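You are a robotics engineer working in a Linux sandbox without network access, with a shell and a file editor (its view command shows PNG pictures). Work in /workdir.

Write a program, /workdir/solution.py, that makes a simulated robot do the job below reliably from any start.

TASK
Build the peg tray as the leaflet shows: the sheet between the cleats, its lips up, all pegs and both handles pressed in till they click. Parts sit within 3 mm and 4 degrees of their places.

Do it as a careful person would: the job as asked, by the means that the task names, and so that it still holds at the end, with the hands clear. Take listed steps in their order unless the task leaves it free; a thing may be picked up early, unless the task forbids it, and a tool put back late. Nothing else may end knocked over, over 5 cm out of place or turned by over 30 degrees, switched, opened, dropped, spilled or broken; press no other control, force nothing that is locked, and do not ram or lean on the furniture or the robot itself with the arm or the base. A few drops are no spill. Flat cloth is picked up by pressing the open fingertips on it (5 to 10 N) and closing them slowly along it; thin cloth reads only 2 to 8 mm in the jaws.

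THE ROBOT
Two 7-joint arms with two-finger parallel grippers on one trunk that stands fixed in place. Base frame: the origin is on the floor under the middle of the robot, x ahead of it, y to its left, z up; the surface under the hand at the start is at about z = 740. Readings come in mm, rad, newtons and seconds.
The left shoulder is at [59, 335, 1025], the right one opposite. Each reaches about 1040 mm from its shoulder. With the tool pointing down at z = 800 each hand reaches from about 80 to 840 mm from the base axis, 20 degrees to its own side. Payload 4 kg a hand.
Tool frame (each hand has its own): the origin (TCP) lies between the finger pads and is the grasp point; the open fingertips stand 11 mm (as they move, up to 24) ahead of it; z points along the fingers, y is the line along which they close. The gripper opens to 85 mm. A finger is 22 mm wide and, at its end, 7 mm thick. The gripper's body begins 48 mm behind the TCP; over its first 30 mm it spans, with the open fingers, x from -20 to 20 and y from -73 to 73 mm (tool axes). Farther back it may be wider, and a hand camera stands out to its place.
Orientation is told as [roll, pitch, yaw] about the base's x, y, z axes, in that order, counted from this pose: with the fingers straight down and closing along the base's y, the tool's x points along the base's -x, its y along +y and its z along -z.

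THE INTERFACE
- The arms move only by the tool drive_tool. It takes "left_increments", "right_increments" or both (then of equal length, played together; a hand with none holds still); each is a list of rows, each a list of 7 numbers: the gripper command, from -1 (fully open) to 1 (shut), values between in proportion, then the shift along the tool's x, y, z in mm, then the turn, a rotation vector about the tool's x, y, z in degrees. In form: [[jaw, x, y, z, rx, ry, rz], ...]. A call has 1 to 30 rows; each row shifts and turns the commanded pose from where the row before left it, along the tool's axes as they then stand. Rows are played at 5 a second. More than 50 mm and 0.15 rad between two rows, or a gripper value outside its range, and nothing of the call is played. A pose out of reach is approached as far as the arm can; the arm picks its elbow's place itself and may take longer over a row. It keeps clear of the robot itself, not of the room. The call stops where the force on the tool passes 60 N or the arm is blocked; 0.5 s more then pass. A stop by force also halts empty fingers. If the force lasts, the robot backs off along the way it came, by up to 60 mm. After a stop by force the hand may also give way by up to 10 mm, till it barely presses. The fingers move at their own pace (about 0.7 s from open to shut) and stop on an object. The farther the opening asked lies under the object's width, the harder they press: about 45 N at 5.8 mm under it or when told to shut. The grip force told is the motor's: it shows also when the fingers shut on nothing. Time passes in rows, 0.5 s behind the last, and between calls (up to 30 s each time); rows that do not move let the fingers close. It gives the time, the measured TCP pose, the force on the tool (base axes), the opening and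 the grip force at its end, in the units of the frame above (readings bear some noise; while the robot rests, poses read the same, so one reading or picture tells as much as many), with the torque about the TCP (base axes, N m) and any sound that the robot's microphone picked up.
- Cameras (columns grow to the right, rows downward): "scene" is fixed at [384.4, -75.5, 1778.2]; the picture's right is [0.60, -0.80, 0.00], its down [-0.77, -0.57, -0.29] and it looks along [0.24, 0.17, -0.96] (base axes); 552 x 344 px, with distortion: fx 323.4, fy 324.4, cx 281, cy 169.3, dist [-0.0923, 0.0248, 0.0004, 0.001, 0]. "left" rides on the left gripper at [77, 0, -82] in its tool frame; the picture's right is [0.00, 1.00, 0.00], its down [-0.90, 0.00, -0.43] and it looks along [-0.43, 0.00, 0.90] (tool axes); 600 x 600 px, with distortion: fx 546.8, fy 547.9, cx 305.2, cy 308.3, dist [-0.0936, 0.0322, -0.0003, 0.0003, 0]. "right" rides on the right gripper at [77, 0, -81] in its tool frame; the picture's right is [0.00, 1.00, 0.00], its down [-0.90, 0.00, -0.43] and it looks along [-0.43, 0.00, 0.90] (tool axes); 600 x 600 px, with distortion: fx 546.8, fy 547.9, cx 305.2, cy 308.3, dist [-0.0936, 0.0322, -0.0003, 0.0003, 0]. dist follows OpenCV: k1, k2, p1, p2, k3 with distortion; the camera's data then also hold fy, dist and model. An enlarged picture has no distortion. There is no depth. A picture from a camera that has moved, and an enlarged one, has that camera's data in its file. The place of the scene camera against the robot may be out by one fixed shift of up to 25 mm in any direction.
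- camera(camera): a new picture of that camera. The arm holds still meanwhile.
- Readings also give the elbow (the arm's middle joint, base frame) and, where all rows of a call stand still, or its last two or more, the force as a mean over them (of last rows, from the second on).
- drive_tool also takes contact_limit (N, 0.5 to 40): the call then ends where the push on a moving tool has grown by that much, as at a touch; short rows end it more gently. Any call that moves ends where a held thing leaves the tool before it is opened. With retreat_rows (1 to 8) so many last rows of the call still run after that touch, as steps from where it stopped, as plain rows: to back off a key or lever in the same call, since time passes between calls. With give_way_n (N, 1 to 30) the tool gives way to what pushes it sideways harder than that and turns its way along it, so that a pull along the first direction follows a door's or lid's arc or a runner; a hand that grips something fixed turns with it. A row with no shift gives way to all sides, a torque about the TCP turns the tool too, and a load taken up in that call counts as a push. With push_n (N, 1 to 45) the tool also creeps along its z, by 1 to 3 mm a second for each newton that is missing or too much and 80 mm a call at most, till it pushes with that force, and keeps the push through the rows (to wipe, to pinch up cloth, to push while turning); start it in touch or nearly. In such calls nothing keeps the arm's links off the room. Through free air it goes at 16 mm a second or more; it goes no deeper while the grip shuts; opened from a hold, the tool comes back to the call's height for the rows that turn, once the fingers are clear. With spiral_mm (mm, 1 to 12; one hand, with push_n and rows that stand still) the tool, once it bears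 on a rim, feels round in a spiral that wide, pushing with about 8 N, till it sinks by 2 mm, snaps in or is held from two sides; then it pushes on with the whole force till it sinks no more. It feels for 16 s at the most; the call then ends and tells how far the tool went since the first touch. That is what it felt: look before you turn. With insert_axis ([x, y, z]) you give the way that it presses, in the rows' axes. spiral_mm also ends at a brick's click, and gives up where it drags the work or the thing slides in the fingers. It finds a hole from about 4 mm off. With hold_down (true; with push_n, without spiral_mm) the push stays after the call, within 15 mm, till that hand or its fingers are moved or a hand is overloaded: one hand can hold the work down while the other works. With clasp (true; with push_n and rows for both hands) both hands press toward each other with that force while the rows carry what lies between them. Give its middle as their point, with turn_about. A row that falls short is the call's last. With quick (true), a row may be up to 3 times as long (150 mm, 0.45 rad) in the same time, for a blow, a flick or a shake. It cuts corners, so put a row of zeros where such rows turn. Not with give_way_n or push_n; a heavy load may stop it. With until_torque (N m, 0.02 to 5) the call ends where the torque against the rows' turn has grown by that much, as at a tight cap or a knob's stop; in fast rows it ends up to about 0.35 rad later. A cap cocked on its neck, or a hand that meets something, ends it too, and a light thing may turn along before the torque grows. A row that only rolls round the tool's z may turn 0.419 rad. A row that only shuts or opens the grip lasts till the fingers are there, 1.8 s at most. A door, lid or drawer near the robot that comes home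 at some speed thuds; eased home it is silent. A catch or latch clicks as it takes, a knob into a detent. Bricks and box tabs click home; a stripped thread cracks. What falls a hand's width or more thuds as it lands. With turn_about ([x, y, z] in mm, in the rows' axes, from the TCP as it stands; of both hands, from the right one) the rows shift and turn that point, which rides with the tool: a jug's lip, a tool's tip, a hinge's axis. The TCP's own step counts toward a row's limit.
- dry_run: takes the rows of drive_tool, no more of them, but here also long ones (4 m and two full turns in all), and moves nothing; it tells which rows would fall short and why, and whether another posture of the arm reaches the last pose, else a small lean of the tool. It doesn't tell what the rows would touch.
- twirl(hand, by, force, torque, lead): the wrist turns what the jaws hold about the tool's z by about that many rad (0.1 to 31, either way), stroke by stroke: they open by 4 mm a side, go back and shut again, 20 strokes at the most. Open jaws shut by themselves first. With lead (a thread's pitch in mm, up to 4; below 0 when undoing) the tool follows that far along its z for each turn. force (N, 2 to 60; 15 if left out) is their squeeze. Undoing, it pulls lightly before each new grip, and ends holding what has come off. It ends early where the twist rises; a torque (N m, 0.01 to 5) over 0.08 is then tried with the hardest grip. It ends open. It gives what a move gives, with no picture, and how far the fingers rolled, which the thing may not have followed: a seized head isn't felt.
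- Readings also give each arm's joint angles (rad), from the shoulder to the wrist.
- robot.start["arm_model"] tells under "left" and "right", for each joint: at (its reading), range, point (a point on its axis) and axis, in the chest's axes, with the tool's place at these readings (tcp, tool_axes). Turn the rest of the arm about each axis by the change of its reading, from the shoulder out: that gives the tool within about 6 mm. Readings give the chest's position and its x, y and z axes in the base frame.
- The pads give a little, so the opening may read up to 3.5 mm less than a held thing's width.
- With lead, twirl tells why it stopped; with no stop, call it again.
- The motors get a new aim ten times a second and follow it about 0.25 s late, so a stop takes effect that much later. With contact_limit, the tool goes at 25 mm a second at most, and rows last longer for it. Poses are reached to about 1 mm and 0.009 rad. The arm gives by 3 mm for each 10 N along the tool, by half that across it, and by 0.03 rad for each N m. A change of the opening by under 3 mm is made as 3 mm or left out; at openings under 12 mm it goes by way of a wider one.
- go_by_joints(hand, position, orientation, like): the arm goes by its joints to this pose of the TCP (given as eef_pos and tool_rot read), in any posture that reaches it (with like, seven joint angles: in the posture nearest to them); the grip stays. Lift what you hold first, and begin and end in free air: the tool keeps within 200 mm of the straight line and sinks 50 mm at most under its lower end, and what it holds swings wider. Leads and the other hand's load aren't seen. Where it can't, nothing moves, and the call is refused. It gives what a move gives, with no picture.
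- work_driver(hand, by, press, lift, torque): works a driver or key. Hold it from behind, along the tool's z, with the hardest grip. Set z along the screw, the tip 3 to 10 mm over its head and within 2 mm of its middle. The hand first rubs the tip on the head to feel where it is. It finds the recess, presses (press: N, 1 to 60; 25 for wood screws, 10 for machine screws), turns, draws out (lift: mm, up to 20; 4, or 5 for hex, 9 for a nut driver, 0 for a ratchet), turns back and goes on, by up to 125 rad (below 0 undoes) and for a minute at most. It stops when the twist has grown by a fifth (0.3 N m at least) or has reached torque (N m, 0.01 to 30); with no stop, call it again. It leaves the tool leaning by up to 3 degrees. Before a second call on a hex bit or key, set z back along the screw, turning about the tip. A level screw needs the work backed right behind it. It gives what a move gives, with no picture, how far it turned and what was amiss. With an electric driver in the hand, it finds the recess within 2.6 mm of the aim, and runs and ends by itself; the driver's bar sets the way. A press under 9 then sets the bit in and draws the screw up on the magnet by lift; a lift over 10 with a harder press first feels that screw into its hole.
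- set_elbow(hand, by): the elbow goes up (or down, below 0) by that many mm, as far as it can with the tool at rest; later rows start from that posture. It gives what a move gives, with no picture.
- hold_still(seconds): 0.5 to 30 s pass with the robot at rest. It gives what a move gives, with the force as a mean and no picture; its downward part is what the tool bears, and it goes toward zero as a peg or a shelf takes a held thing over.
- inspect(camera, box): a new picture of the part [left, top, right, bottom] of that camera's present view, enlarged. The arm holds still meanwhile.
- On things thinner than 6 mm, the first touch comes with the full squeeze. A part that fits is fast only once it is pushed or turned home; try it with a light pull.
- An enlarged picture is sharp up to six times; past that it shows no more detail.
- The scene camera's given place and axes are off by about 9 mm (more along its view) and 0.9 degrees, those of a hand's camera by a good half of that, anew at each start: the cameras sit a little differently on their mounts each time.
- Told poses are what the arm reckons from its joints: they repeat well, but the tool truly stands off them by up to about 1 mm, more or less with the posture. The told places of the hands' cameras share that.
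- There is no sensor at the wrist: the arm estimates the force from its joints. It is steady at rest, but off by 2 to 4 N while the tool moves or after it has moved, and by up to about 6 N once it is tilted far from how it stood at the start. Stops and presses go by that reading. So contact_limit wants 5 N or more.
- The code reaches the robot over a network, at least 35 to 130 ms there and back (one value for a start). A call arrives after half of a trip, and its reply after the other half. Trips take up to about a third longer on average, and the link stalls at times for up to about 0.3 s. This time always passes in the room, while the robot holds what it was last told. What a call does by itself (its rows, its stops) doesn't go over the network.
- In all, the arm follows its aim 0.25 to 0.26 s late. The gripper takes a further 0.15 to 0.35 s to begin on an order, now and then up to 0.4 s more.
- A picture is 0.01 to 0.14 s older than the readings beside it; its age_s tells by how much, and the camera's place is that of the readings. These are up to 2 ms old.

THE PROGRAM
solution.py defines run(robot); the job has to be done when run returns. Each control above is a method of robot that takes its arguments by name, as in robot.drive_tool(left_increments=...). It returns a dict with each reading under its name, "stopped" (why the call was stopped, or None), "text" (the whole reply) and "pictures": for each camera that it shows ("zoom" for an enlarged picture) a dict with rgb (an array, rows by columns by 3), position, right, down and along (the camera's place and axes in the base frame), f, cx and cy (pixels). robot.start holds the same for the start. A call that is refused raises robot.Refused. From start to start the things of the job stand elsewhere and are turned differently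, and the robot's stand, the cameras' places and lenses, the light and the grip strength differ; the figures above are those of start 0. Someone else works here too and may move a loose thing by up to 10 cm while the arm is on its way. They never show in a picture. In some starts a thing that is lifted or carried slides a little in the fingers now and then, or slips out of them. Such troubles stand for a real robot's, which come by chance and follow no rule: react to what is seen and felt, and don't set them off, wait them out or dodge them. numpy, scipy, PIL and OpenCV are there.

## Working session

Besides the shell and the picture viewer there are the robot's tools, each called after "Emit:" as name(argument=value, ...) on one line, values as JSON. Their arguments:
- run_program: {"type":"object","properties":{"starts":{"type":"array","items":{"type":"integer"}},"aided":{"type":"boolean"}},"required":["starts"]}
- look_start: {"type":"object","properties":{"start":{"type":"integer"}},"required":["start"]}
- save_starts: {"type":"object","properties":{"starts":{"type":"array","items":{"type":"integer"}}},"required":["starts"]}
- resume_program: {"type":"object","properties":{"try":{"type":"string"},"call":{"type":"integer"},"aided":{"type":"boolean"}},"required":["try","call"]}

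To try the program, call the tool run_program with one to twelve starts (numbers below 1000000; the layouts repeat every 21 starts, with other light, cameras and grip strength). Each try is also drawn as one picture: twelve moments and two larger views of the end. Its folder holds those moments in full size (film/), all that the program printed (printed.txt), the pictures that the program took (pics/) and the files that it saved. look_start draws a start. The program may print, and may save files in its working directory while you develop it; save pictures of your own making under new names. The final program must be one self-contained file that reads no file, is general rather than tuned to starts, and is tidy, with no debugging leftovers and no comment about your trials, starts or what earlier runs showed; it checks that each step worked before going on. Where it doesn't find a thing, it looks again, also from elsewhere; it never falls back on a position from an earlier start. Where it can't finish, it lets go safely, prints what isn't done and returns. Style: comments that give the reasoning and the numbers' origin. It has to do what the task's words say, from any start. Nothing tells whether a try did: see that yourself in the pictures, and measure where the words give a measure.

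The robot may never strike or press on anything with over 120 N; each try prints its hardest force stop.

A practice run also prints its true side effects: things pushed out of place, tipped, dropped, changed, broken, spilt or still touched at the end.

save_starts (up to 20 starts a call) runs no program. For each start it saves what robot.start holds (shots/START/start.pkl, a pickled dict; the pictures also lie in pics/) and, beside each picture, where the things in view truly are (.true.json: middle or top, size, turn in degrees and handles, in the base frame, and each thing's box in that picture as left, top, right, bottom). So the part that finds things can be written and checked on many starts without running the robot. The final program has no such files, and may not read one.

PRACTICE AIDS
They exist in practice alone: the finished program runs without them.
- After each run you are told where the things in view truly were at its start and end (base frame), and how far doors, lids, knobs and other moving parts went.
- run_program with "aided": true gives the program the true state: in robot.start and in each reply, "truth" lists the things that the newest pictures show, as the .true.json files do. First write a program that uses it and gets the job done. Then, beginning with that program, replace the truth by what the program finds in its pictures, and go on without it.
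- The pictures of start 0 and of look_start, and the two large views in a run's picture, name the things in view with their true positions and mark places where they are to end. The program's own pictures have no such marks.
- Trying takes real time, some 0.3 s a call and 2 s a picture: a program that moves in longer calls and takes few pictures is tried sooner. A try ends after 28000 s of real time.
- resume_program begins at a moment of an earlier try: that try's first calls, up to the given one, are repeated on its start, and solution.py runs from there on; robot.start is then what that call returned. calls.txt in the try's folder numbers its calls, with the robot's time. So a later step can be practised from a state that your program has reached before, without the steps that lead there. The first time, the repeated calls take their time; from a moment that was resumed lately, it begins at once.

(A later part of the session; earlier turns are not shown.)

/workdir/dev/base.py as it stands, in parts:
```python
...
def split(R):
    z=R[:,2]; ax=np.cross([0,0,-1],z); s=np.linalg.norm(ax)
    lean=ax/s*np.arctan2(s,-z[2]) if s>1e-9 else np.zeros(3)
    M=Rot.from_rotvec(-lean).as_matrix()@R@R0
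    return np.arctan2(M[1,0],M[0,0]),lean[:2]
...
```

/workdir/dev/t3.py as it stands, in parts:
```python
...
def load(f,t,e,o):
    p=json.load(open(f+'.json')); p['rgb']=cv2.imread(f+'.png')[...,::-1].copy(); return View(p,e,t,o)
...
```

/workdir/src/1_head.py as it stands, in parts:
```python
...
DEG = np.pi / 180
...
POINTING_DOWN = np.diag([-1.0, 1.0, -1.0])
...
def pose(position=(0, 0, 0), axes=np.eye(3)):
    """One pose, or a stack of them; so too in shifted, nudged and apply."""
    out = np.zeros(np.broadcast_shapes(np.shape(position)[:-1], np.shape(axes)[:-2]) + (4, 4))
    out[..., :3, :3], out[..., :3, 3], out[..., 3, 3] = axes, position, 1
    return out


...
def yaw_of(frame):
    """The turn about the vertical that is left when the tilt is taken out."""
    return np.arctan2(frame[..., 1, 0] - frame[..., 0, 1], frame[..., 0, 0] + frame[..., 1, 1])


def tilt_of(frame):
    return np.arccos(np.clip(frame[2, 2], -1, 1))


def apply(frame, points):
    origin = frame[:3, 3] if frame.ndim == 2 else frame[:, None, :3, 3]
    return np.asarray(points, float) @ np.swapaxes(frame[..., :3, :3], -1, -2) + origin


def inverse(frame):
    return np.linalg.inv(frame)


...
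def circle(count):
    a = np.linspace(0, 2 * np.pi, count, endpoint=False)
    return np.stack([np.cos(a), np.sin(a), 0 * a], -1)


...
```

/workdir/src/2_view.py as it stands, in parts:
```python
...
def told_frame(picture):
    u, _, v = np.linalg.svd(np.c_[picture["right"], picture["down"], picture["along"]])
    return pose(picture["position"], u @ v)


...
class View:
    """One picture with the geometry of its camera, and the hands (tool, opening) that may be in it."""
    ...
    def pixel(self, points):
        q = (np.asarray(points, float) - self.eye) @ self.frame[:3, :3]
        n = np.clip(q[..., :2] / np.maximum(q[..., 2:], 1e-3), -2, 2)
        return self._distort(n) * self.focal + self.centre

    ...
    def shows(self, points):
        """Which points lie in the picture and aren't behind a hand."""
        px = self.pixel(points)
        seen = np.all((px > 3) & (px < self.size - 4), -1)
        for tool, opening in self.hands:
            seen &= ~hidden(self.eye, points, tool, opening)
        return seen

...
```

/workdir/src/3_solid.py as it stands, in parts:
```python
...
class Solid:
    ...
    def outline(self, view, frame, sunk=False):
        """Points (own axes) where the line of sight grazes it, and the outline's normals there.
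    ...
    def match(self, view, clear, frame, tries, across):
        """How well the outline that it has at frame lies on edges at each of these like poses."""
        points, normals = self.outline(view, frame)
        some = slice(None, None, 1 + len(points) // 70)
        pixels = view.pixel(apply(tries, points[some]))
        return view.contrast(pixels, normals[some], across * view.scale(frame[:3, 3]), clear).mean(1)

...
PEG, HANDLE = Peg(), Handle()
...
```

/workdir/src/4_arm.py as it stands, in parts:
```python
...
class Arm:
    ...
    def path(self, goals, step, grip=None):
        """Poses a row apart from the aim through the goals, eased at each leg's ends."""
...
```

```bash
cd /workdir; cut -c1-330 runs/027_start4/log.txt; cat runs/027_start4/printed.txt
```

```text
calibrated right [-4.01 -0.11  3.86] [ 0.14  0.05 -0.32] slip 0.73 rms 0.08 [10, 10, 8, 9, 4] <[668.7 127.5 756. ] y80.6 t0.0>
calibrated left [ 2.52 -8.19  2.46] [ 0.03  0.39 -0.42] slip 0.47 rms 0.07 [10, 10, 9, 10, 5] <[669.3 128.3 756. ] y80.5 t0.0>
sheet <[791.9 477.8 740. ] y178.5 t0.0> plan left <[  6.1 -94.   28. ] y0.0 t15.0> 3.14
   felt l 84.70 <[788.5 571.7 767.6] y178.6 t14.8> aim-err [0. 0. 0.] F [1.2, -0.7, 0.0] o 25.60 ["stopped in row 10 (left hand): the force on the tool changed by as much as was asked; the commanded pose now lies on the row's line, as far along as the tool got"]
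depth [ 0.25 -0.24 -0.45]
   lifted 55 25.4 l 89.40 <[789.9 571.8 823.6] y178.6 t14.7> aim-err [0.7  0.05 0.  ] F [0.5, -0.8, -3.7] o 2.40 
UNSEEN
is_laid <[-0.6  0.2 -1.1] y0.2 t0.5> 0.90
CALL 57
found <[ 604.1 -103.   758. ] y1.5 t0.0> <[ 554. -103.  758.] y4.4 t0.0> <[ 604.1 -151.1  758. ] y-0.4 t0.0> <[ 554.  -151.1  758. ] y1.2 t0.0> <[ 604.1 -199.   758. ] y0.1 t0.0> <[ 554.  -199.1  758. ] y-0.6 t0.0> <[ 738.4 -116.   756. ] y0.3 t0.0> <[ 738.6 -185.5  756. ] y-0.1 t0.0>
PART 1 62 137.00
plan left stop 0 cost 0.68 true True hold <[ 1.7  0.  25.9] y0.0 t5.0> pick <[ 602.7 -101.9  783.9] y141.5 t5.0> put <[699.8  22.1 783.9] y150.6 t5.0> goal tilt 0.00
refit <[ 604.8 -102.2  758. ] y141.5 t0.0> 1.00
REFUSED it found no way there; nothing moved
   view right heading -31 <[552.8  90.3 897.2] y-55.9 t26.5> [0.567, 0.824, -0.583, 1.353, 0.991, 1.014, 0.691] 178.80
   view right heading 109 <[ 758.  -193.9  936.3] y133.7 t26.5> [-0.08, 1.054, -0.304, 0.613, -0.19, 1.391, -0.841] 185.50
watched 2 share 0.65 in seat <[-0.1 -0.2 27.2] y-0.1 t1.0> slid <[-0.3  1.1  0. ] y-0.0 t1.0> 
   #1 true-found [-0.28  0.53  0.28] tilt 1 1.01 
pressed True 12.8/1,0,-1 10.8/0,1,1 9.8/-2,2,3 6.7/-1,2,4 6.0/-2,2,6 5.4/-2,1,9 4.8/-3,2,12 4.1/-3,3,14 0.2/-3,3,14* at <[-0.  -0.   0.2] y0.4 t0.6>
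PART 2 103 208.80
plan right stop 0 cost 0.36 true True hold <[ 0.   0.  24.3] y0.0 t0.0> pick <[ 554.  -103.   782.3] y-155.6 t0.0> put <[604.6  37.5 782.3] y-149.5 t0.0> goal tilt 0.00
refit <[ 554.3 -102.6  758. ] y-155.6 t0.0> 1.00
REFUSED it found no way there; nothing moved
   view left heading 21 <[456.  -20.2 900.5] y21.3 t20.5> [0.391, 0.798, -0.934, 1.581, 1.052, 1.257, 1.141] 248.40
   view left heading -129 <[725.2 234.7 926.1] y-179.8 t38.6> [-0.339, 1.161, -0.752, 0.668, 0.003, 1.445, -0.026] 254.90
watched 2 share 0.55 in seat <[-0.9 -1.3 26.9] y0.0 t1.1> slid <[-0.8 -0.7 -0. ] y-0.0 t1.3> 
   #2 true-found [-0.09 -0.33  0.62] tilt 0 1.11 
pressed True 13.5/1,0,0 10.6/-0,1,1 9.5/-1,-0,4 8.2/-2,-1,6 5.8/-1,0,7 5.2/-2,-0,10 4.3/-2,-1,12 0.4/-1,-0,11* at <[-0.  -0.2  0.4] y-0.0 t0.3>
PART 3 144 276.20
plan left stop 0 cost 0.74 true True hold <[ 1.7  0.  25.9] y0.0 t5.0> pick <[ 602.8 -150.   783.9] y139.6 t5.0> put <[716.4 120.  783.9] y160.6 t5.0> goal tilt 0.00
refit <[ 604.8 -150.2  758. ] y139.6 t0.0> 1.00
REFUSED it found no way there; nothing moved
   view right heading -15 <[555.9 145.9 897.5] y-40.2 t26.7> [0.538, 0.899, -0.721, 1.272, 1.077, 0.993, 0.923] 320.50
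   view right heading 115 <[ 786.5 -102.3  926.5] y165.5 t38.5> [-0.045, 1.134, -0.401, 0.6, -0.293, 1.232, -0.278] 325.60
watched 2 share 0.51 in seat <[ 4.  -3.8 23.1] y0.2 t1.5> slid <[ 3.3 -2.9 -3.2] y-0.0 t1.4> SLID
   #3 true-found [ 1.75 -4.6   3.36] tilt 0 1.47 WRONG
pressed False 12.8/2,0,-0 9.6/2,0,0 9.5/0,1,4 9.4/0,1,8 9.4/-1,2,12 9.4/0,1,15 9.4/-1,2,18 9.3/0,1,22 9.3/-1,2,25 at <[-1.4  0.1  9.3] y-0.2 t1.4>
REFUSED it found no way there; nothing moved
REFUSED it found no way there; nothing moved
   view right heading -15 <[556.3 145.  896.9] y-40.5 t26.5> [0.543, 0.894, -0.7, 1.272, 1.052, 0.981, 0.932] 352.50
   view right heading 25 <[577.1  35.3 897.1] y-0.6 t26.7> [-0.066, 0.969, -1.161, 1.545, 1.107, 0.813, 1.792] 356.00
watched 2 share 0.73 in seat <[-3.8  4.3 30.6] y-0.1 t1.5> slid <[-3.6  3.8  3.7] y-0.0 t1.8> SLID
   #4 true-found [ 0.17  0.4  -0.12] tilt 0 1.52 
pressed True 12.7/0,-1,0 10.7/1,0,1 9.1/-0,1,4 6.5/1,0,4 5.6/0,1,8 5.1/-1,1,10 4.4/-2,2,14 0.1/1,1,10* at <[-0.4 -0.6  0.1] y-0.1 t0.7>
PART 4 207 382.10
plan left stop 0 cost 0.42 true True hold <[ 0.   0.  24.3] y0.0 t0.0> pick <[ 554.  -151.1  782.3] y131.2 t0.0> put <[621.4 135.6 782.3] y160.6 t0.0> goal tilt 0.00
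refit <[ 554.8 -150.   758. ] y131.2 t0.0> 1.00
   view right heading -20 <[471.1 189.4 901.1] y-20.4 t20.4> [0.78, 1.049, -0.817, 0.911, 1.047, 1.482, 1.339] 422.20
   view right heading 120 <[716.5 -64.9 936.1] y144.6 t26.4> [0.099, 1.04, -0.325, 0.648, -0.171, 1.367, -0.843] 431.60
watched 2 share 0.60 in seat <[-0.1 -0.3 27.1] y-0.2 t2.6> slid <[-0.  -0.2  0.3] y-0.0 t2.8> 
   #5 true-found [ 0.38  0.06 -0.57] tilt 1 2.58 
pressed True 13.3/1,1,-0 10.9/1,2,-0 9.6/0,2,2 6.3/-0,3,2 5.7/-1,3,6 4.9/-2,4,10 4.1/-4,4,13 0.5/-4,3,11* at <[ 0.1 -0.7  0.5] y-0.1 t0.3>
PART 5 245 454.20
plan left stop 0 cost 1.09 true True hold <[ 0.2  0.  26.6] y0.0 t15.0> pick <[ 603.9 -198.9  784.6] y140.1 t15.0> put <[734.3 218.1 784.6] y170.6 t15.0> goal tilt 0.00
refit <[ 604.9 -198.2  758. ] y140.1 t0.0> 1.00
   view right heading -1 <[516.2 219.7 938.6] y-0.8 t20.5> [0.752, 1.077, -0.916, 0.745, 1.124, 1.475, 1.789] 498.20
REFUSED it found no way there; nothing moved
   view right heading 69 <[678.6  68.3 900.9] y69.2 t20.5> [0.726, 1.026, 0.742, 0.862, -0.942, 1.253, -2.042] 510.30
watched 2 share 0.83 in seat <[-0.3  0.1 27.1] y-0.1 t1.0> slid <[-0.4 -0.2  0.6] y0.0 t0.9> 
   #6 true-found [-0.3  -0.08 -0.61] tilt 0 0.96 
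pressed True 12.6/-0,-1,-0 10.7/0,-1,2 9.2/-1,-1,5 6.5/0,0,6 5.6/0,-0,8 5.3/-1,0,11 4.4/-3,0,15 0.1/-2,1,14* at <[-0.4 -0.2  0.1] y-0.1 t0.4>
PART 6 286 535.10
plan left stop 0 cost 0.73 true True hold <[ 1.7  0.  25.9] y0.0 t5.0> pick <[ 552.9 -197.8  783.9] y129.4 t5.0> put <[636.3 234.5 783.9] y170.6 t5.0> goal tilt 0.00
refit <[ 554.8 -198.5  758. ] y129.4 t0.0> 1.00
   view right heading -5 <[478.7 248.8 900.6] y-5.7 t20.5> [0.853, 1.124, -0.838, 0.728, 1.096, 1.457, 1.637] 580.10
   view right heading 125 <[712.2  62.6 875.4] y-156.4 t51.1> [0.073, 1.21, -0.476, 0.799, -0.504, 1.037, 0.435] 585.80
watched 2 share 0.64 in seat <[ 1.3  0.4 26.2] y0.3 t0.5> slid <[0.1 0.4 0.4] y-0.0 t0.5> 
   #7 true-found [0.25 0.07 0.28] tilt 0 0.50 
pressed True 12.8/1,0,0 10.4/-0,2,3 8.9/-1,2,6 6.6/0,1,5 5.8/-0,2,9 5.0/-1,1,12 4.1/-2,2,15 0.2/0,1,12* at <[-0.1 -0.5  0.2] y0.3 t0.6>
PART 7 326 609.10
plan left stop 0 cost 1.29 true True hold <[ 3.2 -2.1 53.8] y1.9 t21.5> pick <[ 735.1 -113.9  809.8] y-177.8 t21.5> put <[692.6 285.  809.8] y172.5 t21.5> goal tilt 0.00
refit <[ 739.8 -115.4  756. ] y-180.0 t0.0> 0.64
   view right heading 74 <[652.3 129.3 910.8] y74.4 t20.3> [0.771, 1.056, 0.71, 0.731, -0.909, 1.307, -2.112] 653.60
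NOHOLE
   view right heading 114 <[737.9 114.3 899.2] y165.0 t38.6> [0.286, 1.141, -0.344, 0.663, -0.281, 0.976, -0.518] 659.20
   view right heading 34 <[571.1 176.5 908.2] y9.2 t26.3> [0.25, 1.103, -1.189, 1.162, 1.084, 0.993, 1.988] 667.70
watched 2 share 0.71 in seat <[-0.2  0.1 25. ] y-0.6 t0.5> slid <[-0.2  1.6  0.6] y-0.8 t0.6> 
   #8 true-found [0.13 1.34 0.  ] tilt 0 0.48 
pressed True 10.7/0,-1,0 7.4/0,-1,1 5.3/1,-1,0 2.0/2,-1,1 1.8/0,-0,4 1.5/-1,-0,8 1.4/-2,-0,12 1.3/-4,-0,17 0.4/-4,-0,19* at <[-0.5 -0.2  0.4] y-0.1 t0.5>
PART 8 369 696.10
plan right stop 0 cost 0.38 true True hold <[ 0.   0.  54.5] y180.0 t0.0> pick <[ 738.6 -185.5  810.5] y179.9 t0.0> put <[644.3 -27.7 810.5] y170.6 t0.0> goal tilt 0.00
refit <[ 739.  -185.9  756. ] y0.2 t0.0> 0.43
   view left heading -102 <[677.8 127.5 910.5] y-102.0 t20.3> [0.218, 0.944, 0.19, 0.857, -0.513, 1.412, -1.365] 736.40
REFUSED it found no way there; nothing moved
REFUSED it found no way there; nothing moved
   view left heading -12 <[488.3   5.4 911.2] y-12.1 t20.3> [0.07, 0.813, -1.175, 1.728, 1.194, 1.101, 1.71] 746.50
NOHOLE
REFUSED it found no way there; nothing moved
REFUSED it found no way there; nothing moved
   view left heading 48 <[ 507.9 -136.   898. ] y99.1 t38.8> [0.88, 0.86, -0.414, 1.333, 1.124, 1.147, -0.312] 753.60
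watched 2 share 0.70 in seat <[ 1.7 -0.3 25.4] y0.4 t0.5> slid <[1.4 0.1 0.6] y0.3 t0.5> 
   #9 true-found [-0.28  0.93 -0.37] tilt 1 0.45 
pressed True 11.1/0,0,-1 8.0/0,-1,0 4.9/-0,-1,-0 2.2/0,-1,-0 1.9/1,-1,3 1.8/-1,-1,7 1.6/-2,-2,10 0.5/-4,-2,14* at <[0.1 0.8 0.5] y-0.0 t0.5>
DONE True 783.40
The tray is built.
```

View /workdir/runs/027_start4/film.png

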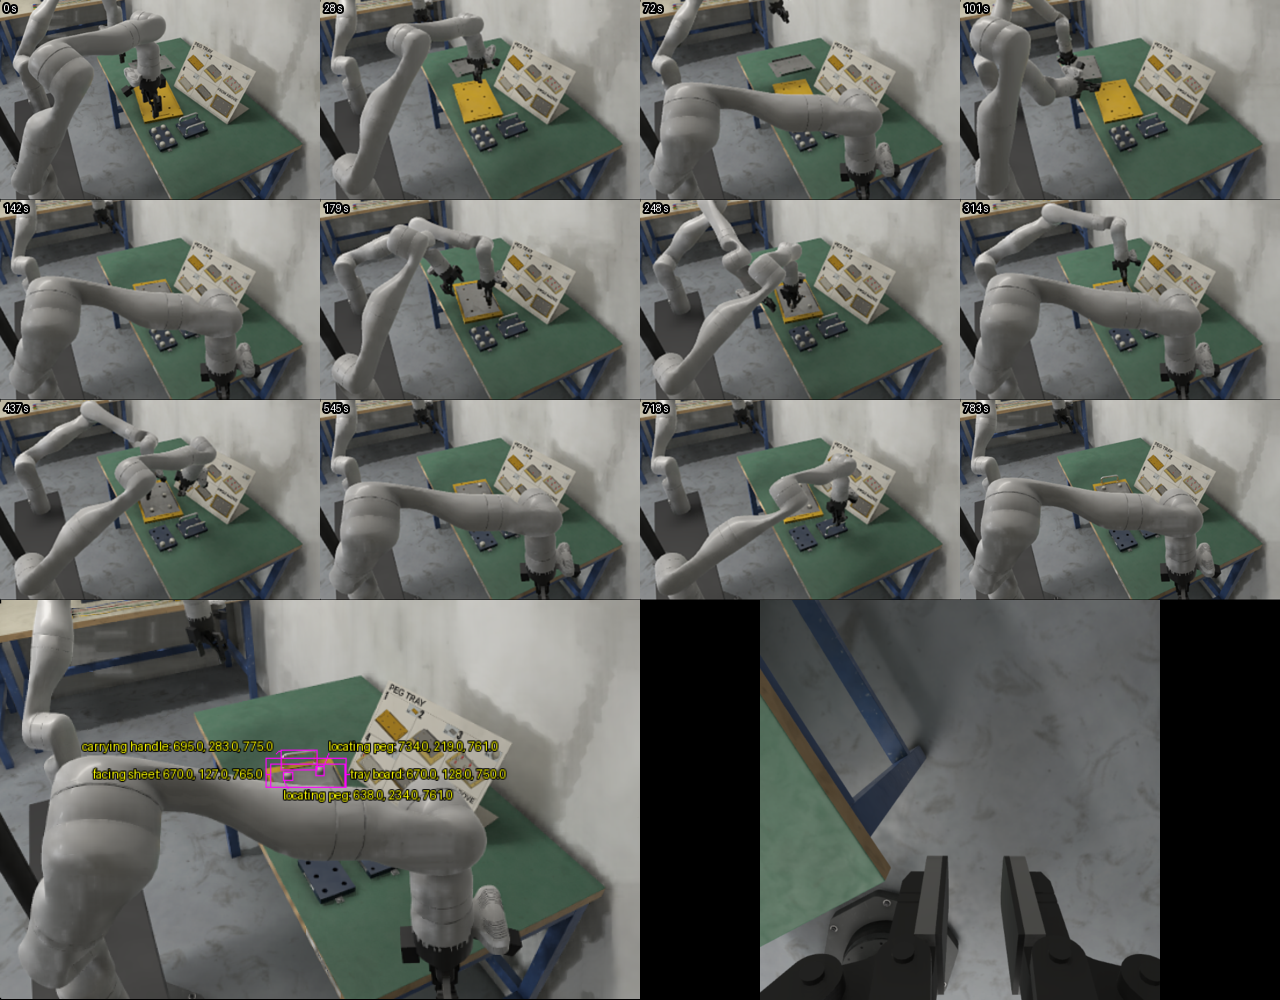

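```bash
cd /workdir; ls -la --time-style=full-iso runs/027_start4 | head -30; ls runs/027_start4/pics | wc -l; cat dev/lib.py; ls -la --time-style=full-iso solution.py
```

```text
total 20516
drwxr-xr-x  4 agent agent    4096 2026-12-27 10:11:53.134741643 +0000 .
drwxr-xr-x 79 agent agent    4096 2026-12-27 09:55:07.074786824 +0000 ..
-rw-r--r--  1 agent agent    9097 1970-01-01 00:00:00.000000000 +0000 calls.txt
drwxr-xr-x  2 agent agent    4096 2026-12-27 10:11:53.086741646 +0000 film
-rw-r--r--  1 agent agent 1403963 1970-01-01 00:00:00.000000000 +0000 film.png
-rw-r--r--  1 agent agent    8399 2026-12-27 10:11:16.409507576 +0000 log.txt
drwxr-xr-x  2 agent agent    4096 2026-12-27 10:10:28.493599518 +0000 pics
-rw-r--r--  1 agent agent      19 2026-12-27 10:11:16.409507576 +0000 printed.txt
-rw-r--r--  1 agent agent   87840 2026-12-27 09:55:07.079947091 +0000 solution.py
-rw-r--r--  1 agent agent     757 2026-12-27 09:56:17.446783664 +0000 state.pkl
-rw-r--r--  1 agent agent 2162348 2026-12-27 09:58:30.268023575 +0000 watch01.pkl
-rw-r--r--  1 agent agent 2162348 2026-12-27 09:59:51.195851072 +0000 watch02.pkl
-rw-r--r--  1 agent agent 2162348 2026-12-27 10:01:15.126770296 +0000 watch03.pkl
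-rw-r--r--  1 agent agent 2162348 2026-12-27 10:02:09.106352357 +0000 watch04.pkl
-rw-r--r--  1 agent agent 2162348 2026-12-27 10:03:28.439722014 +0000 watch05.pkl
-rw-r--r--  1 agent agent 2162348 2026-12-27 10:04:57.345016446 +0000 watch06.pkl
-rw-r--r--  1 agent agent 2162348 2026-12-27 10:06:28.865137025 +0000 watch07.pkl
-rw-r--r--  1 agent agent 2162354 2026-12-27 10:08:20.484151474 +0000 watch08.pkl
-rw-r--r--  1 agent agent 2162354 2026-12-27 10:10:29.638511439 +0000 watch09.pkl
118
import pickle,json,time,sys,glob,os
for _f in sorted(glob.glob('/workdir/src/[1-8]*.py')): exec(compile(open(_f).read(),_f,'exec'))
np.set_printoptions(precision=2,suppress=True,linewidth=200)
def tool(s,h): return pose(s[h+'_eef_pos'],Rotation.from_euler('xyz',s[h+'_tool_rot']).as_matrix()@POINTING_DOWN)
def ld(n,h=None,corr=np.zeros(6)):
    p,s,_=pickle.load(open(f'/workdir/runs/{n}.pkl','rb')); return View(p,corr,tool(s,h) if h else None,s[h+'_opening'] if h else 85)
def draw(v,items,im=None):
    im=v.rgb.astype(np.uint8).copy() if im is None else im
    for S,f,sunk in items:
        p,n=S.outline(v,f,sunk)
        for q in v.pixel(apply(f,p)): cv2.circle(im,(int(round(q[0]*16)),int(round(q[1]*16))),14,(255,0,0),-1,cv2.LINE_AA,4)
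    return im
def save(ims,cols=3,name='/tmp/a.png'):
    ims=list(ims)
    while len(ims)%cols: ims.append(0*ims[0])
    cv2.imwrite(name,np.vstack([np.hstack(ims[k:k+cols]) for k in range(0,len(ims),cols)])[...,::-1])
def fmt(f): return '%s yaw %.1f tilt %.1f'%(f[:3,3],yaw_of(f)/DEG,tilt_of(f)/DEG)
def run_dir(n): return sorted(glob.glob('/workdir/runs/%03d_*'%n if isinstance(n,int) else '/workdir/runs/%03d_start%d'%n))[0]
def pics(n,h=''): return sorted(f[:-4] for f in glob.glob(run_dir(n)+'/pics/*%s*.png'%h))
def lp(f,corr=np.zeros(6),opening=85):
    p=json.load(open(f+'.json')); p['rgb']=cv2.imread(f+'.png')[...,::-1].copy()
    h=f.split('_')[-1]; t=None
    if h in('left','right'):
        m=pose([77,0,-81.5],np.array([[0,1,0],[-.9026,0,-.4305],[-.4305,0,.9026]]).T); t=told_frame(p)@inverse(m)
    return View(p,corr,t,opening)
def sheetpics(fs,cols=4,size=400):
    ims=[]
    for f in fs:
        im=cv2.resize(cv2.imread(f+'.png')[...,::-1],(size,size),interpolation=cv2.INTER_AREA).copy(); cv2.putText(im,os.path.basename(f),(5,20),0,.6,(255,0,255),2); ims.append(im)
    save(ims,cols)
-rw-r--r-- 1 agent agent 87840 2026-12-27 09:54:41.147483070 +0000 solution.py
```

```bash
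cd /workdir; cat > dev/lib.py <<'EOF'
import pickle,json,time,sys,glob,os
for _f in sorted(glob.glob('/workdir/src/[1-8]*.py')): exec(compile(open(_f).read(),_f,'exec'))
np.set_printoptions(precision=2,suppress=True,linewidth=200)
def dbg(*a): print(*[fmt(x) if isinstance(x,np.ndarray) and x.shape==(4,4) else x for x in a])
def tool(s,h): return pose(s[h+'_eef_pos'],Rotation.from_euler('xyz',s[h+'_tool_rot']).as_matrix()@POINTING_DOWN)
def mkview(d):
    f=d['frame']; v=View(dict(rgb=d['rgb'],position=f[:3,3],right=f[:3,0],down=f[:3,1],along=f[:3,2],f=d['focal'][0],fy=d['focal'][1],cx=d['centre'][0],cy=d['centre'][1],dist=d['lens']),hands=d['hands']); return v
def kept(f):
    d=pickle.load(open(f,'rb')); d['views']=[mkview(v) for v in d['views']]; d['kind']=PEG if d['kind']=='peg' else HANDLE; return d
def draw(v,items,im=None,col=(255,0,0)):
    im=v.rgb.astype(np.uint8).copy() if im is None else im
    for S,f,sunk in items:
        p,n=S.outline(v,f,sunk); P=apply(f,p)
        for q,s in zip(v.pixel(P),v.shows(P)): cv2.circle(im,(int(round(q[0]*16)),int(round(q[1]*16))),14 if s else 6,col if s else (0,0,255),-1,cv2.LINE_AA,4)
    return im
def dots(v,P,im=None,col=(0,255,0)):
    im=v.rgb.astype(np.uint8).copy() if im is None else im
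    for q in v.pixel(P): cv2.circle(im,(int(round(q[0]*16)),int(round(q[1]*16))),12,col,-1,cv2.LINE_AA,4)
    return im
def save(ims,cols=3,name='/tmp/a.png'):
    ims=list(ims)
    while len(ims)%cols: ims.append(0*ims[0])
    cv2.imwrite(name,np.vstack([np.hstack(ims[k:k+cols]) for k in range(0,len(ims),cols)])[...,::-1])
def fmt(f): return '%s yaw %.1f tilt %.1f'%(f[:3,3],yaw_of(f)/DEG,tilt_of(f)/DEG)
def run_dir(n): return sorted(glob.glob('/workdir/runs/%03d_*'%n if isinstance(n,int) else '/workdir/runs/%03d_start%d'%n))[0]
def pics(n,h=''): return sorted(f[:-4] for f in glob.glob(run_dir(n)+'/pics/*%s*.png'%h))
def lp(f,corr=np.zeros(6),opening=85):
    p=json.load(open(f+'.json')); p['rgb']=cv2.imread(f+'.png')[...,::-1].copy()
    h=f.split('_')[-1]; hands=[]
    if h in('left','right'):
        m=pose([77,0,-81.5],np.array([[0,1,0],[-.9026,0,-.4305],[-.4305,0,.9026]]).T); hands=[(told_frame(p)@inverse(m),opening)]
    return View(p,corr,hands)
def sheetpics(fs,cols=4,size=400):
    ims=[]
    for f in fs:
        im=cv2.resize(cv2.imread(f+'.png')[...,::-1],(size,size),interpolation=cv2.INTER_AREA).copy(); cv2.putText(im,os.path.basename(f),(5,20),0,.6,(255,0,255),2); ims.append(im)
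    save(ims,cols)
EOF
cat > dev/w1.py <<'EOF'
exec(open('/workdir/dev/lib.py').read())
ims=[]
for f in sys.argv[1:]:
    d=kept(f)
    for v in d['views']:
        im=draw(v,[(d['kind'],d['frame'],False)])
        if 'seat' in d: im=dots(v,apply(d['seat'],(d['kind'].holes.holes[:,None]+d['kind'].holes.radii[0]*circle(24)).reshape(-1,3)),im)
        ims.append(im)
save(ims,2 if 'watch' in f else 3)
EOF
python3 dev/w1.py runs/027_start4/watch0[23].pkl; ls runs/027_start4/pics | grep png | head -22 | tr '\n' ' '
```

```text
000_left.png 000_right.png 000_scene.png 005_right.png 007_right.png 010_right.png 013_right.png 015_right.png 018_right.png 020_right.png 024_left.png 027_left.png 029_left.png 032_left.png 034_left.png 037_left.png 039_left.png 043_left.png 059_right.png 064_right.png 075_left.png 077_left.png 
```

View /tmp/a.png

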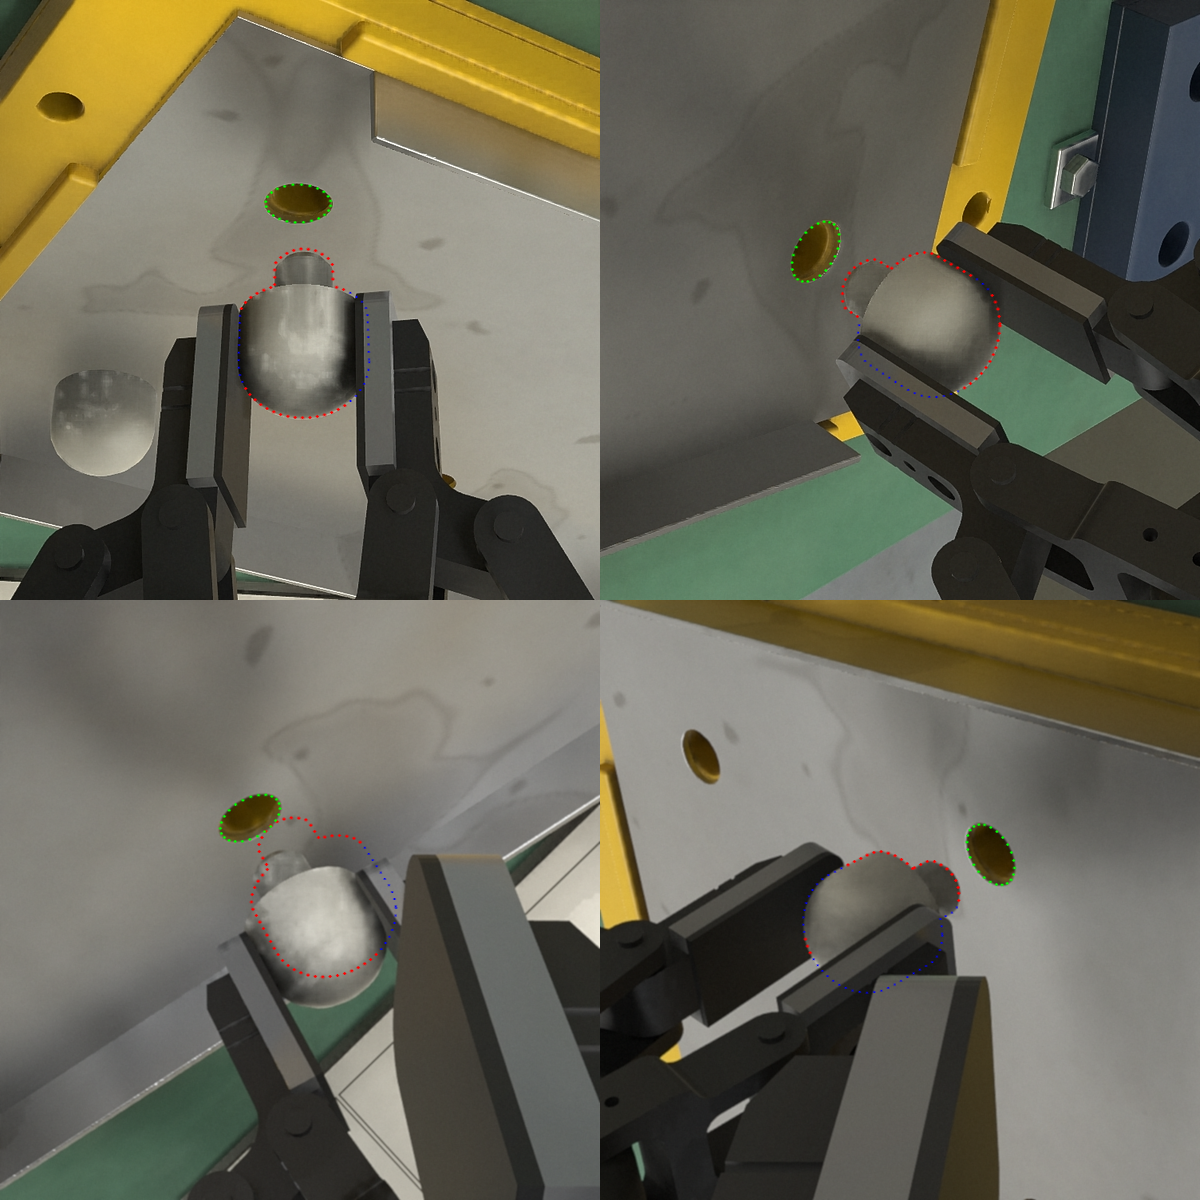

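```bash
cd /workdir; ls src_v2; sed -n '/^def pick/,$p' src_v2/7_parts.py | head -220
```

```text
1_head.py
2_view.py
3_solid.py
4_arm.py
5_cell.py
6_sheet.py
7_parts.py
9_run.py
```

```bash
cd /workdir; sed -n 44,104p runs/027_start4/calls.txt | tr '\n' ';' | cut -c1-2500; echo; python3 - <<'EOF'
exec(open('/workdir/dev/lib.py').read())
sheetpics(pics(27)[15:19]+[p for p in pics(27) if '_0' in p[-12:]][:0],4,400)
print(pics(27)[15:19])
EOF
```

```text
44 97.0 s drive_tool;45 101.0 s drive_tool;46 101.2 s camera;47 106.0 s drive_tool;48 107.7 s drive_tool;49 107.8 s camera;50 110.5 s drive_tool;51 111.8 s drive_tool;52 113.8 s drive_tool;53 119.9 s go_by_joints;54 121.2 s drive_tool;55 123.0 s drive_tool;56 126.8 s drive_tool;57 126.9 s camera;58 129.5 s drive_tool;59 129.6 s camera;60 134.0 s go_by_joints;61 137.0 s drive_tool;62 137.2 s camera;63 141.6 s go_by_joints;64 144.8 s drive_tool;65 144.9 s camera;66 149.0 s go_by_joints;67 149.5 s dry_run;68 153.7 s drive_tool;69 153.8 s inspect;70 155.3 s drive_tool;71 157.5 s drive_tool;72 159.0 s drive_tool;73 160.0 s drive_tool;74 161.0 s drive_tool;75 162.0 s drive_tool;76 164.3 s drive_tool;77 165.3 s drive_tool;78 166.7 s drive_tool;79 168.5 s drive_tool;80 172.0 s drive_tool;81 173.8 s drive_tool;82 178.8 s go_by_joints;83 178.9 s inspect;84 185.5 s go_by_joints;85 185.7 s inspect;86 187.4 s drive_tool;87 188.4 s drive_tool;88 189.4 s drive_tool;89 190.5 s drive_tool;90 191.7 s drive_tool;91 192.9 s drive_tool;92 194.1 s drive_tool;93 195.4 s drive_tool;94 196.6 s drive_tool;95 197.8 s drive_tool;96 199.0 s drive_tool;97 200.2 s drive_tool;98 201.5 s drive_tool;99 202.9 s drive_tool;100 204.1 s drive_tool;101 205.8 s drive_tool;102 208.8 s go_by_joints;103 210.2 s drive_tool;104 211.6 s drive_tool;

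['/workdir/runs/027_start4/pics/037_left', '/workdir/runs/027_start4/pics/039_left', '/workdir/runs/027_start4/pics/043_left', '/workdir/runs/027_start4/pics/059_right']
```

```bash
cd /workdir; grep -n "^def \|^class " src_v2/7_parts.py; sed -n '/^def take_part/,$p' src_v2/7_parts.py | head -150; ls runs/027_start4/pics | grep png | sed -n 17,40p | tr '\n' ' '
```

```text
8:def plan_peg(cell, peg, seat):
20:def plan_handle(cell, handle, seat):
37:def pegs_in(view):
43:def handles_in(view):
53:def find_parts(cell, finder):
66:def press(arm, height, limit, rest, place):
80:def insert(arm, grip, seat, pin_long, entered):
104:def tamp(cell, top, bar=None):
138:def held_peg(view, grip):
145:def place_peg(cell, hole):
181:def fit_peg(cell, hole):
190:def past_the_handle(arm, frame, grip):
207:def handle_seat(cell, end):
211:def place_handle(cell, end):
245:def fit_handle(cell, end):
039_left.png 043_left.png 059_right.png 064_right.png 075_left.png 077_left.png 081_right.png 085_left.png 090_zoom.png 108_zoom.png 110_zoom.png 134_left.png 139_zoom.png 156_zoom.png 158_zoom.png 180_left.png 185_zoom.png 201_zoom.png 203_zoom.png 225_zoom.png 227_zoom.png 248_left.png 253_zoom.png 266_zoom.png 
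```

```bash
cd /workdir; sed -n 136,245p src_v2/7_parts.py; python3 - <<'EOF'
exec(open('/workdir/dev/lib.py').read())
P=pics(27)
sheetpics([p for p in P if any(k in p for k in ('059_','064_','075_','077_','081_','085_'))],3,400)
EOF
```

```text
def held_peg(view, grip):
    """The peg's pose in the tool. The jaws centre it between them; the picture tells the rest."""
    held, share = PEG.fit([view], view.tool @ grip, np.array([3, 1e-3, 1e-3, 1e-6, 1e-6, 1e-6]), 3, True)
    dbg("held", inverse(view.tool @ grip) @ held, share)
    return inverse(view.tool) @ held if share > 0.4 else grip


def place_peg(cell, hole):
    cell.pegs = cell.pegs or find_parts(cell, pegs_in)
    view = cell.find_board(cell.left)
    seat = cell.board @ upright(*PEG_HOLES[hole][:2], SHEET_THICK)
    px = rim(view, seat, np.zeros(3), SHEET_HOLE_R, 3)
    askew = np.zeros(3) if px is None else view.at_height(px, seat[2, 3]) - seat[:3, 3]
    arm, hold, peg, seat = plan_peg(cell, cell.pegs.pop(0), seat)
    dbg("PEG", hole, arm.name, "board", cell.board, "askew", askew)
    cell.other(arm).park()
    arm.travel(nudged(peg @ hold, [0, 0, -70, 0, 0, 0]), z=TABLE_Z + 110, opening=35)
    peg, share = PEG.fit([arm.look()], peg, SLIDE_ON_TOP * [1, 1, 1, 1, 1, 0], 5, True)
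    if share < 0.55:
        raise Setback("the peg isn't where it was")
    arm.go(shifted(peg @ hold, 25 * UP), step=20)
    arm.settle(peg @ hold)
    arm.grasp(2 * HEAD_R)
    grip = inverse(arm.tool) @ peg
    grip[1, 3] = 0
    arm.go(shifted(arm.aim, 20 * UP), step=6)
    grip = held_peg(arm.look(), grip)
    held_truth(arm, grip)
    arm.travel(nudged(seat @ inverse(grip), [0, 0, -70, 0, 0, 0]), z=TABLE_Z + 110, step=30)
    view = arm.look()
    held_peg(view, grip)
    px = rim(view, seat, np.zeros(3), SHEET_HOLE_R, 6)
    if px is None:
        raise Setback("the hole isn't where it was")
    moved = view.at_height(px, seat[2, 3]) - 0.7 * askew - seat[:3, 3]
    dbg("hole", moved, arm.opening)
    if not insert(arm, grip, shifted(seat, moved), STEM_LONG, 3.5):
        raise Setback("the peg didn't find its hole")
    cell.filled.add(hole)
    arm.release(5)
    arm.go(shifted(arm.aim, 40 * UP), step=20)


def fit_peg(cell, hole):
    cell.latched = False
    if hole not in cell.filled:
        place_peg(cell, hole)
    if not cell.latched:
        cell.find_board(cell.left)
        tamp(cell, apply(cell.board, PEG_HOLES[hole] + (SHEET_THICK + HEAD_TOP) * UP))


def past_the_handle(arm, frame, grip):
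    """The nearest tool pose over frame from which the camera sees both holes there,
    past the fingers and the held handle. Its pins pass 10 mm over the other handle."""
    holes = apply(frame, PIN_HOLES.holes)
    rings = (holes[:, None] + 11 * circle(12)).reshape(-1, 3)
    wire = np.concatenate([np.linspace((-LEG_X, 0, BAR_Z), (LEG_X, 0, BAR_Z), 40)]
                          + [np.linspace((x, 0, -PIN_LONG), (x, 0, BAR_Z), 20) for x in (-LEG_X, LEG_X)])
    for offset in sorted(grid(range(-90, 91, 10), range(-60, 61, 10), 70), key=np.linalg.norm):
        held = frame @ pose(offset)
        view = arm.foresee(held @ inverse(grip))
        if arm.stretch(view.tool) < ARM_REACH + 8 and view.shows(rings).all():
            apart = np.linalg.norm(view.pixel(apply(held, wire))[:, None] - view.pixel(holes), axis=-1)
            if apart.min() > 22 * view.scale(frame[:3, 3]):
                return view.tool
    raise Setback("the handle's holes can't be brought into sight")


def handle_seat(cell, end):
    return cell.board @ upright(end * HANDLE_HOLES[-1, 0], 0, 0, np.pi / 2)


def place_handle(cell, end):
    cell.handles = cell.handles or find_parts(cell, handles_in)
    cell.find_board(cell.left)
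    arm, hold, handle, seat = plan_handle(cell, cell.handles[0], handle_seat(cell, end))
    dbg("HANDLE", end, arm.name, hold, handle, seat)
    cell.other(arm).park()
    arm.travel(arm.viewpoint(handle[:3, 3], 260), opening=85)
    handle, share = HANDLE.fit([arm.look()], handle, SLIDE_ON_TOP, 7, True)
    arm.travel(shifted(handle @ hold, 40 * UP), opening=26)
    arm.settle(handle @ hold)
    arm.grasp(2 * BAR_R)
    cell.handles.pop(0)
    gripped = arm.tool
    grip = inverse(gripped) @ handle
    arm.go(shifted(arm.aim, 18 * UP), step=5)
    arm.go(shifted(arm.aim, 52 * UP), step=15)
    arm.go(past_the_handle(arm, handle, grip), step=20)
    socket = PIN_HOLES.measure(arm.look(), handle, 4, FLAT + [0, 0, 0.5, 0, 0, 0])[0]
    dbg("handle", handle, share, "socket", socket, arm.opening)
    if socket is not None:
        grip = inverse(gripped) @ socket
    held_truth(arm, grip)
    arm.go(past_the_handle(arm, seat, grip), step=25, grip=grip)
    found = PIN_HOLES.measure(arm.look(), seat, 5, FLAT + [0, 0, 0.5, 0, 0, 0])[0]
    dbg("seat", seat, "found", found, arm.opening)
    if found is None:
        raise Setback("the handle's holes aren't where they were")
    if not insert(arm, grip, found, PIN_LONG, 7):
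        raise Setback("the handle didn't find its holes")
    cell.filled.add(("handle", end))
    arm.release()
    arm.go(shifted(arm.aim, 40 * UP), step=20)


def fit_handle(cell, end):
```

View /tmp/a.png

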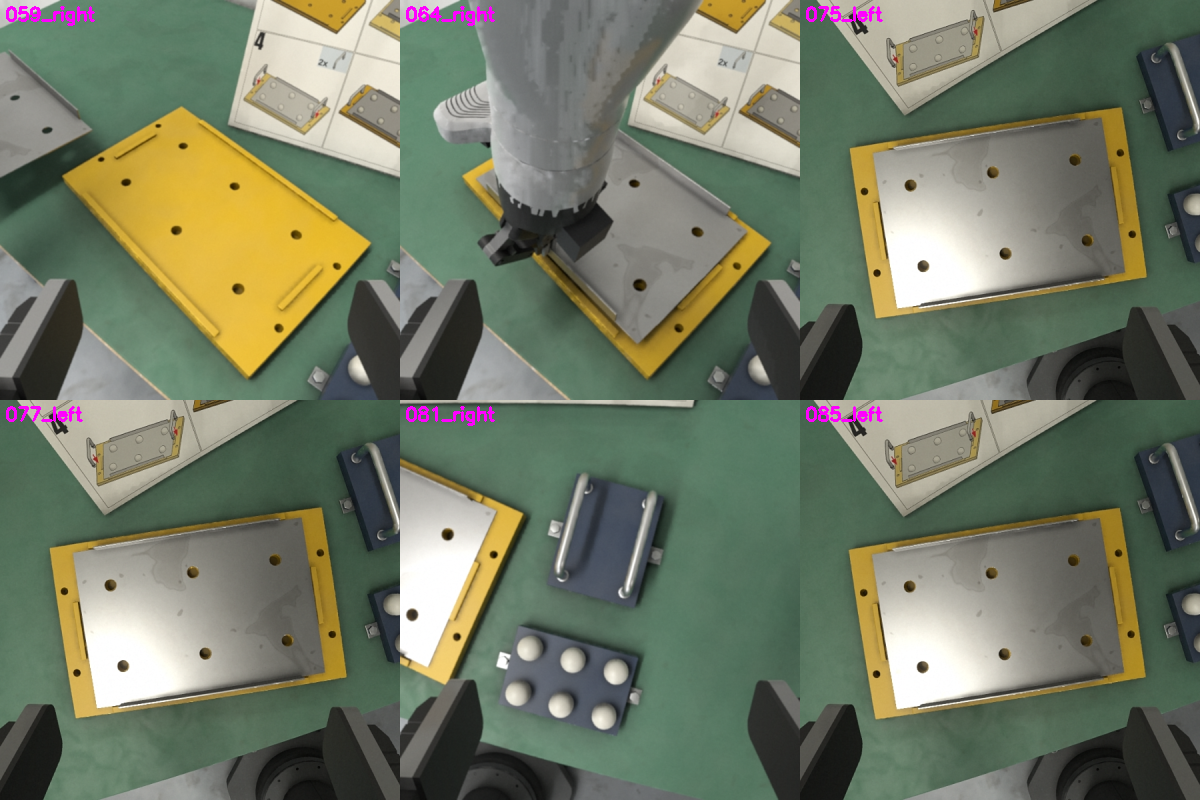

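```bash
cd /workdir; cat runs/021_start4/log.txt | cut -c1-200 | sed -n 1,22p; python3 - <<'EOF'
import re,glob,numpy as np
np.set_printoptions(precision=2,suppress=True,linewidth=200)
def vec(s): return np.array([float(x) for x in s.split()])
R={}
for f in glob.glob('/workdir/runs/02[12]_*/log.txt'):
    arm=None
    for l in open(f):
        m=re.match(r'PEG \d (\w+) .*askew \[(.*?)\]',l)
        if m: arm=m[1]; ask=vec(m[2])
        m=re.match(r'HANDLE \S+ (\w+)',l)
        if m: arm=m[1]
        m=re.match(r'hole \[(.*?)\]',l)
        if m: R.setdefault('peg '+arm,[]).append((vec(m[1])-0.3*ask)[:2]); R.setdefault('askew',[]).append(ask[:2])
        m=re.match(r'seat <\[(.*?)\].*found <\[(.*?)\]',l)
        if m: R.setdefault('handle '+arm,[]).append((vec(m[2])-vec(m[1]))[:2])
        m=re.match(r'held <\[(.*?)\]',l)
        if m: R.setdefault('held',[]).append(vec(m[1])[:2])
for k,v in R.items():
    v=np.array(v); n=np.linalg.norm(v,axis=1); print(k,len(v),v.mean(0),v.std(0),np.percentile(n,[50,90,100]))
EOF
```

```text
calibrated right [-4.29 -0.13  3.79] [ 0.14  0.08 -0.34] slip 0.63 rms 0.08 [10, 10, 8, 9, 4] <[668.6 127.5 756. ] y80.6 t0.0>
calibrated left [ 2.46 -8.42  2.47] [-0.01  0.4  -0.46] slip 0.63 rms 0.07 [10, 10, 9, 10, 5] <[669.3 128.4 756. ] y80.6 t0.0>
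sheet <[791.9 477.3 740. ] y178.6 t0.0> plan left <[  6.1 -94.   28. ] y180.0 t15.0> 3.14
   felt l 89.70 <[788.5 571.8 767.6] y-1.1 t15.1> aim-err [0. 0. 0.] F [0.1, 0.4, 0.3] o 25.60 ["stopped in row 9 (left hand): the force on the tool changed by as much as was asked; the commanded pose
depth [ 0.35  0.35 -0.45]
   lifted 55 25.4 l 94.40 <[789.  571.1 822.5] y-1.2 t14.7> aim-err [ 0.25 -0.35 -0.55] F [0.9, 0.4, -3.7] o 2.40 
sheet in board <[ 0.6 -2.5 10.5] y0.4 t0.1> droop -2.69 slid <[ 0.5 -1.1 -0.8] y0.6 t0.1> board <[ 0.  -0.1  0. ] y-0.1 t0.0>
sheet in board <[ 0.5 -0.2  7.2] y0.4 t0.1> droop -2.00 slid <[ 0.3 -0.4  0.1] y0.0 t0.1> board <[-0. -0.  0.] y-0.0 t0.0>
sheet in board <[-0.4  0.7  6.9] y-0.1 t0.1> droop -1.95 slid <[-0.4  0.1 -0.6] y0.1 t0.1> board <[ 0.1 -0.   0. ] y-0.0 t0.0>
sheet in board <[ 0.2 -0.1  6.5] y-0.1 t0.0> droop -1.98 slid <[ 0.1  0.3 -0.3] y-0.1 t0.1> board <[ 0.  -0.1 -0. ] y-0.0 t0.0>
is_laid <[-0.  -0.3 -1. ] y-0.2 t0.6> 0.89
found <[ 604.3 -199.1  758. ] y-0.2 t0.0> <[ 554.4 -199.1  758. ] y1.6 t0.0> <[ 604.3 -151.2  758. ] y-0.7 t0.0> <[ 554.4 -151.2  758. ] y-1.7 t0.0> <[ 554.4 -103.2  758. ] y4.8 t0.0> <[ 604.2 -103.2 
PEG 0 left board <[669.4 128.1 756. ] y80.5 t0.0> askew [-0.11  0.17  0.  ]
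held <[ 0.3  0.  -0. ] y-0.0 t0.0> 0.47
   true-believed [ 0.07 -0.35  0.1 ] tilt 0 yaw -90.00 -38.79 
held <[ 0.1  0.  -0. ] y0.0 t0.0> 0.47
hole [-0.41 -0.42  0.  ] 25.20
   true-believed [ 0.46  0.3  -0.29] tilt 0 yaw -77.00 -25.83 
pressed True 12.7/0,0,-0 9.9/0,2,1 9.5/1,2,2 6.5/-0,2,2 6.0/0,3,6 5.2/-2,3,8 4.4/-3,4,11 3.7/-3,4,14 0.1/-0,4,13* at <[0.3 0.8 0.1] y0.1 t1.0>
PEG 1 left board <[669.6 128.2 756. ] y80.5 t0.0> askew [0.11 0.21 0.  ]
held <[-0.2  0.  -0. ] y-0.0 t0.0> 0.61
   true-believed [-0.27 -0.67  0.3 ] tilt 0 yaw -90.00 -41.50 
held 223 [0.42 0.  ] [0.75 0.  ] [0.4 1.6 2.3]
peg left 108 [-0.01 -0.07] [0.36 0.38] [0.37 0.83 1.31]
askew 108 [0.1  0.02] [0.28 0.24] [0.31 0.6  1.  ]
handle left 15 [ 0.15 -0.03] [0.35 0.71] [0.45 0.93 2.34]
handle right 15 [ 0.31 -0.59] [0.81 0.71] [1.26 1.66 1.86]
```

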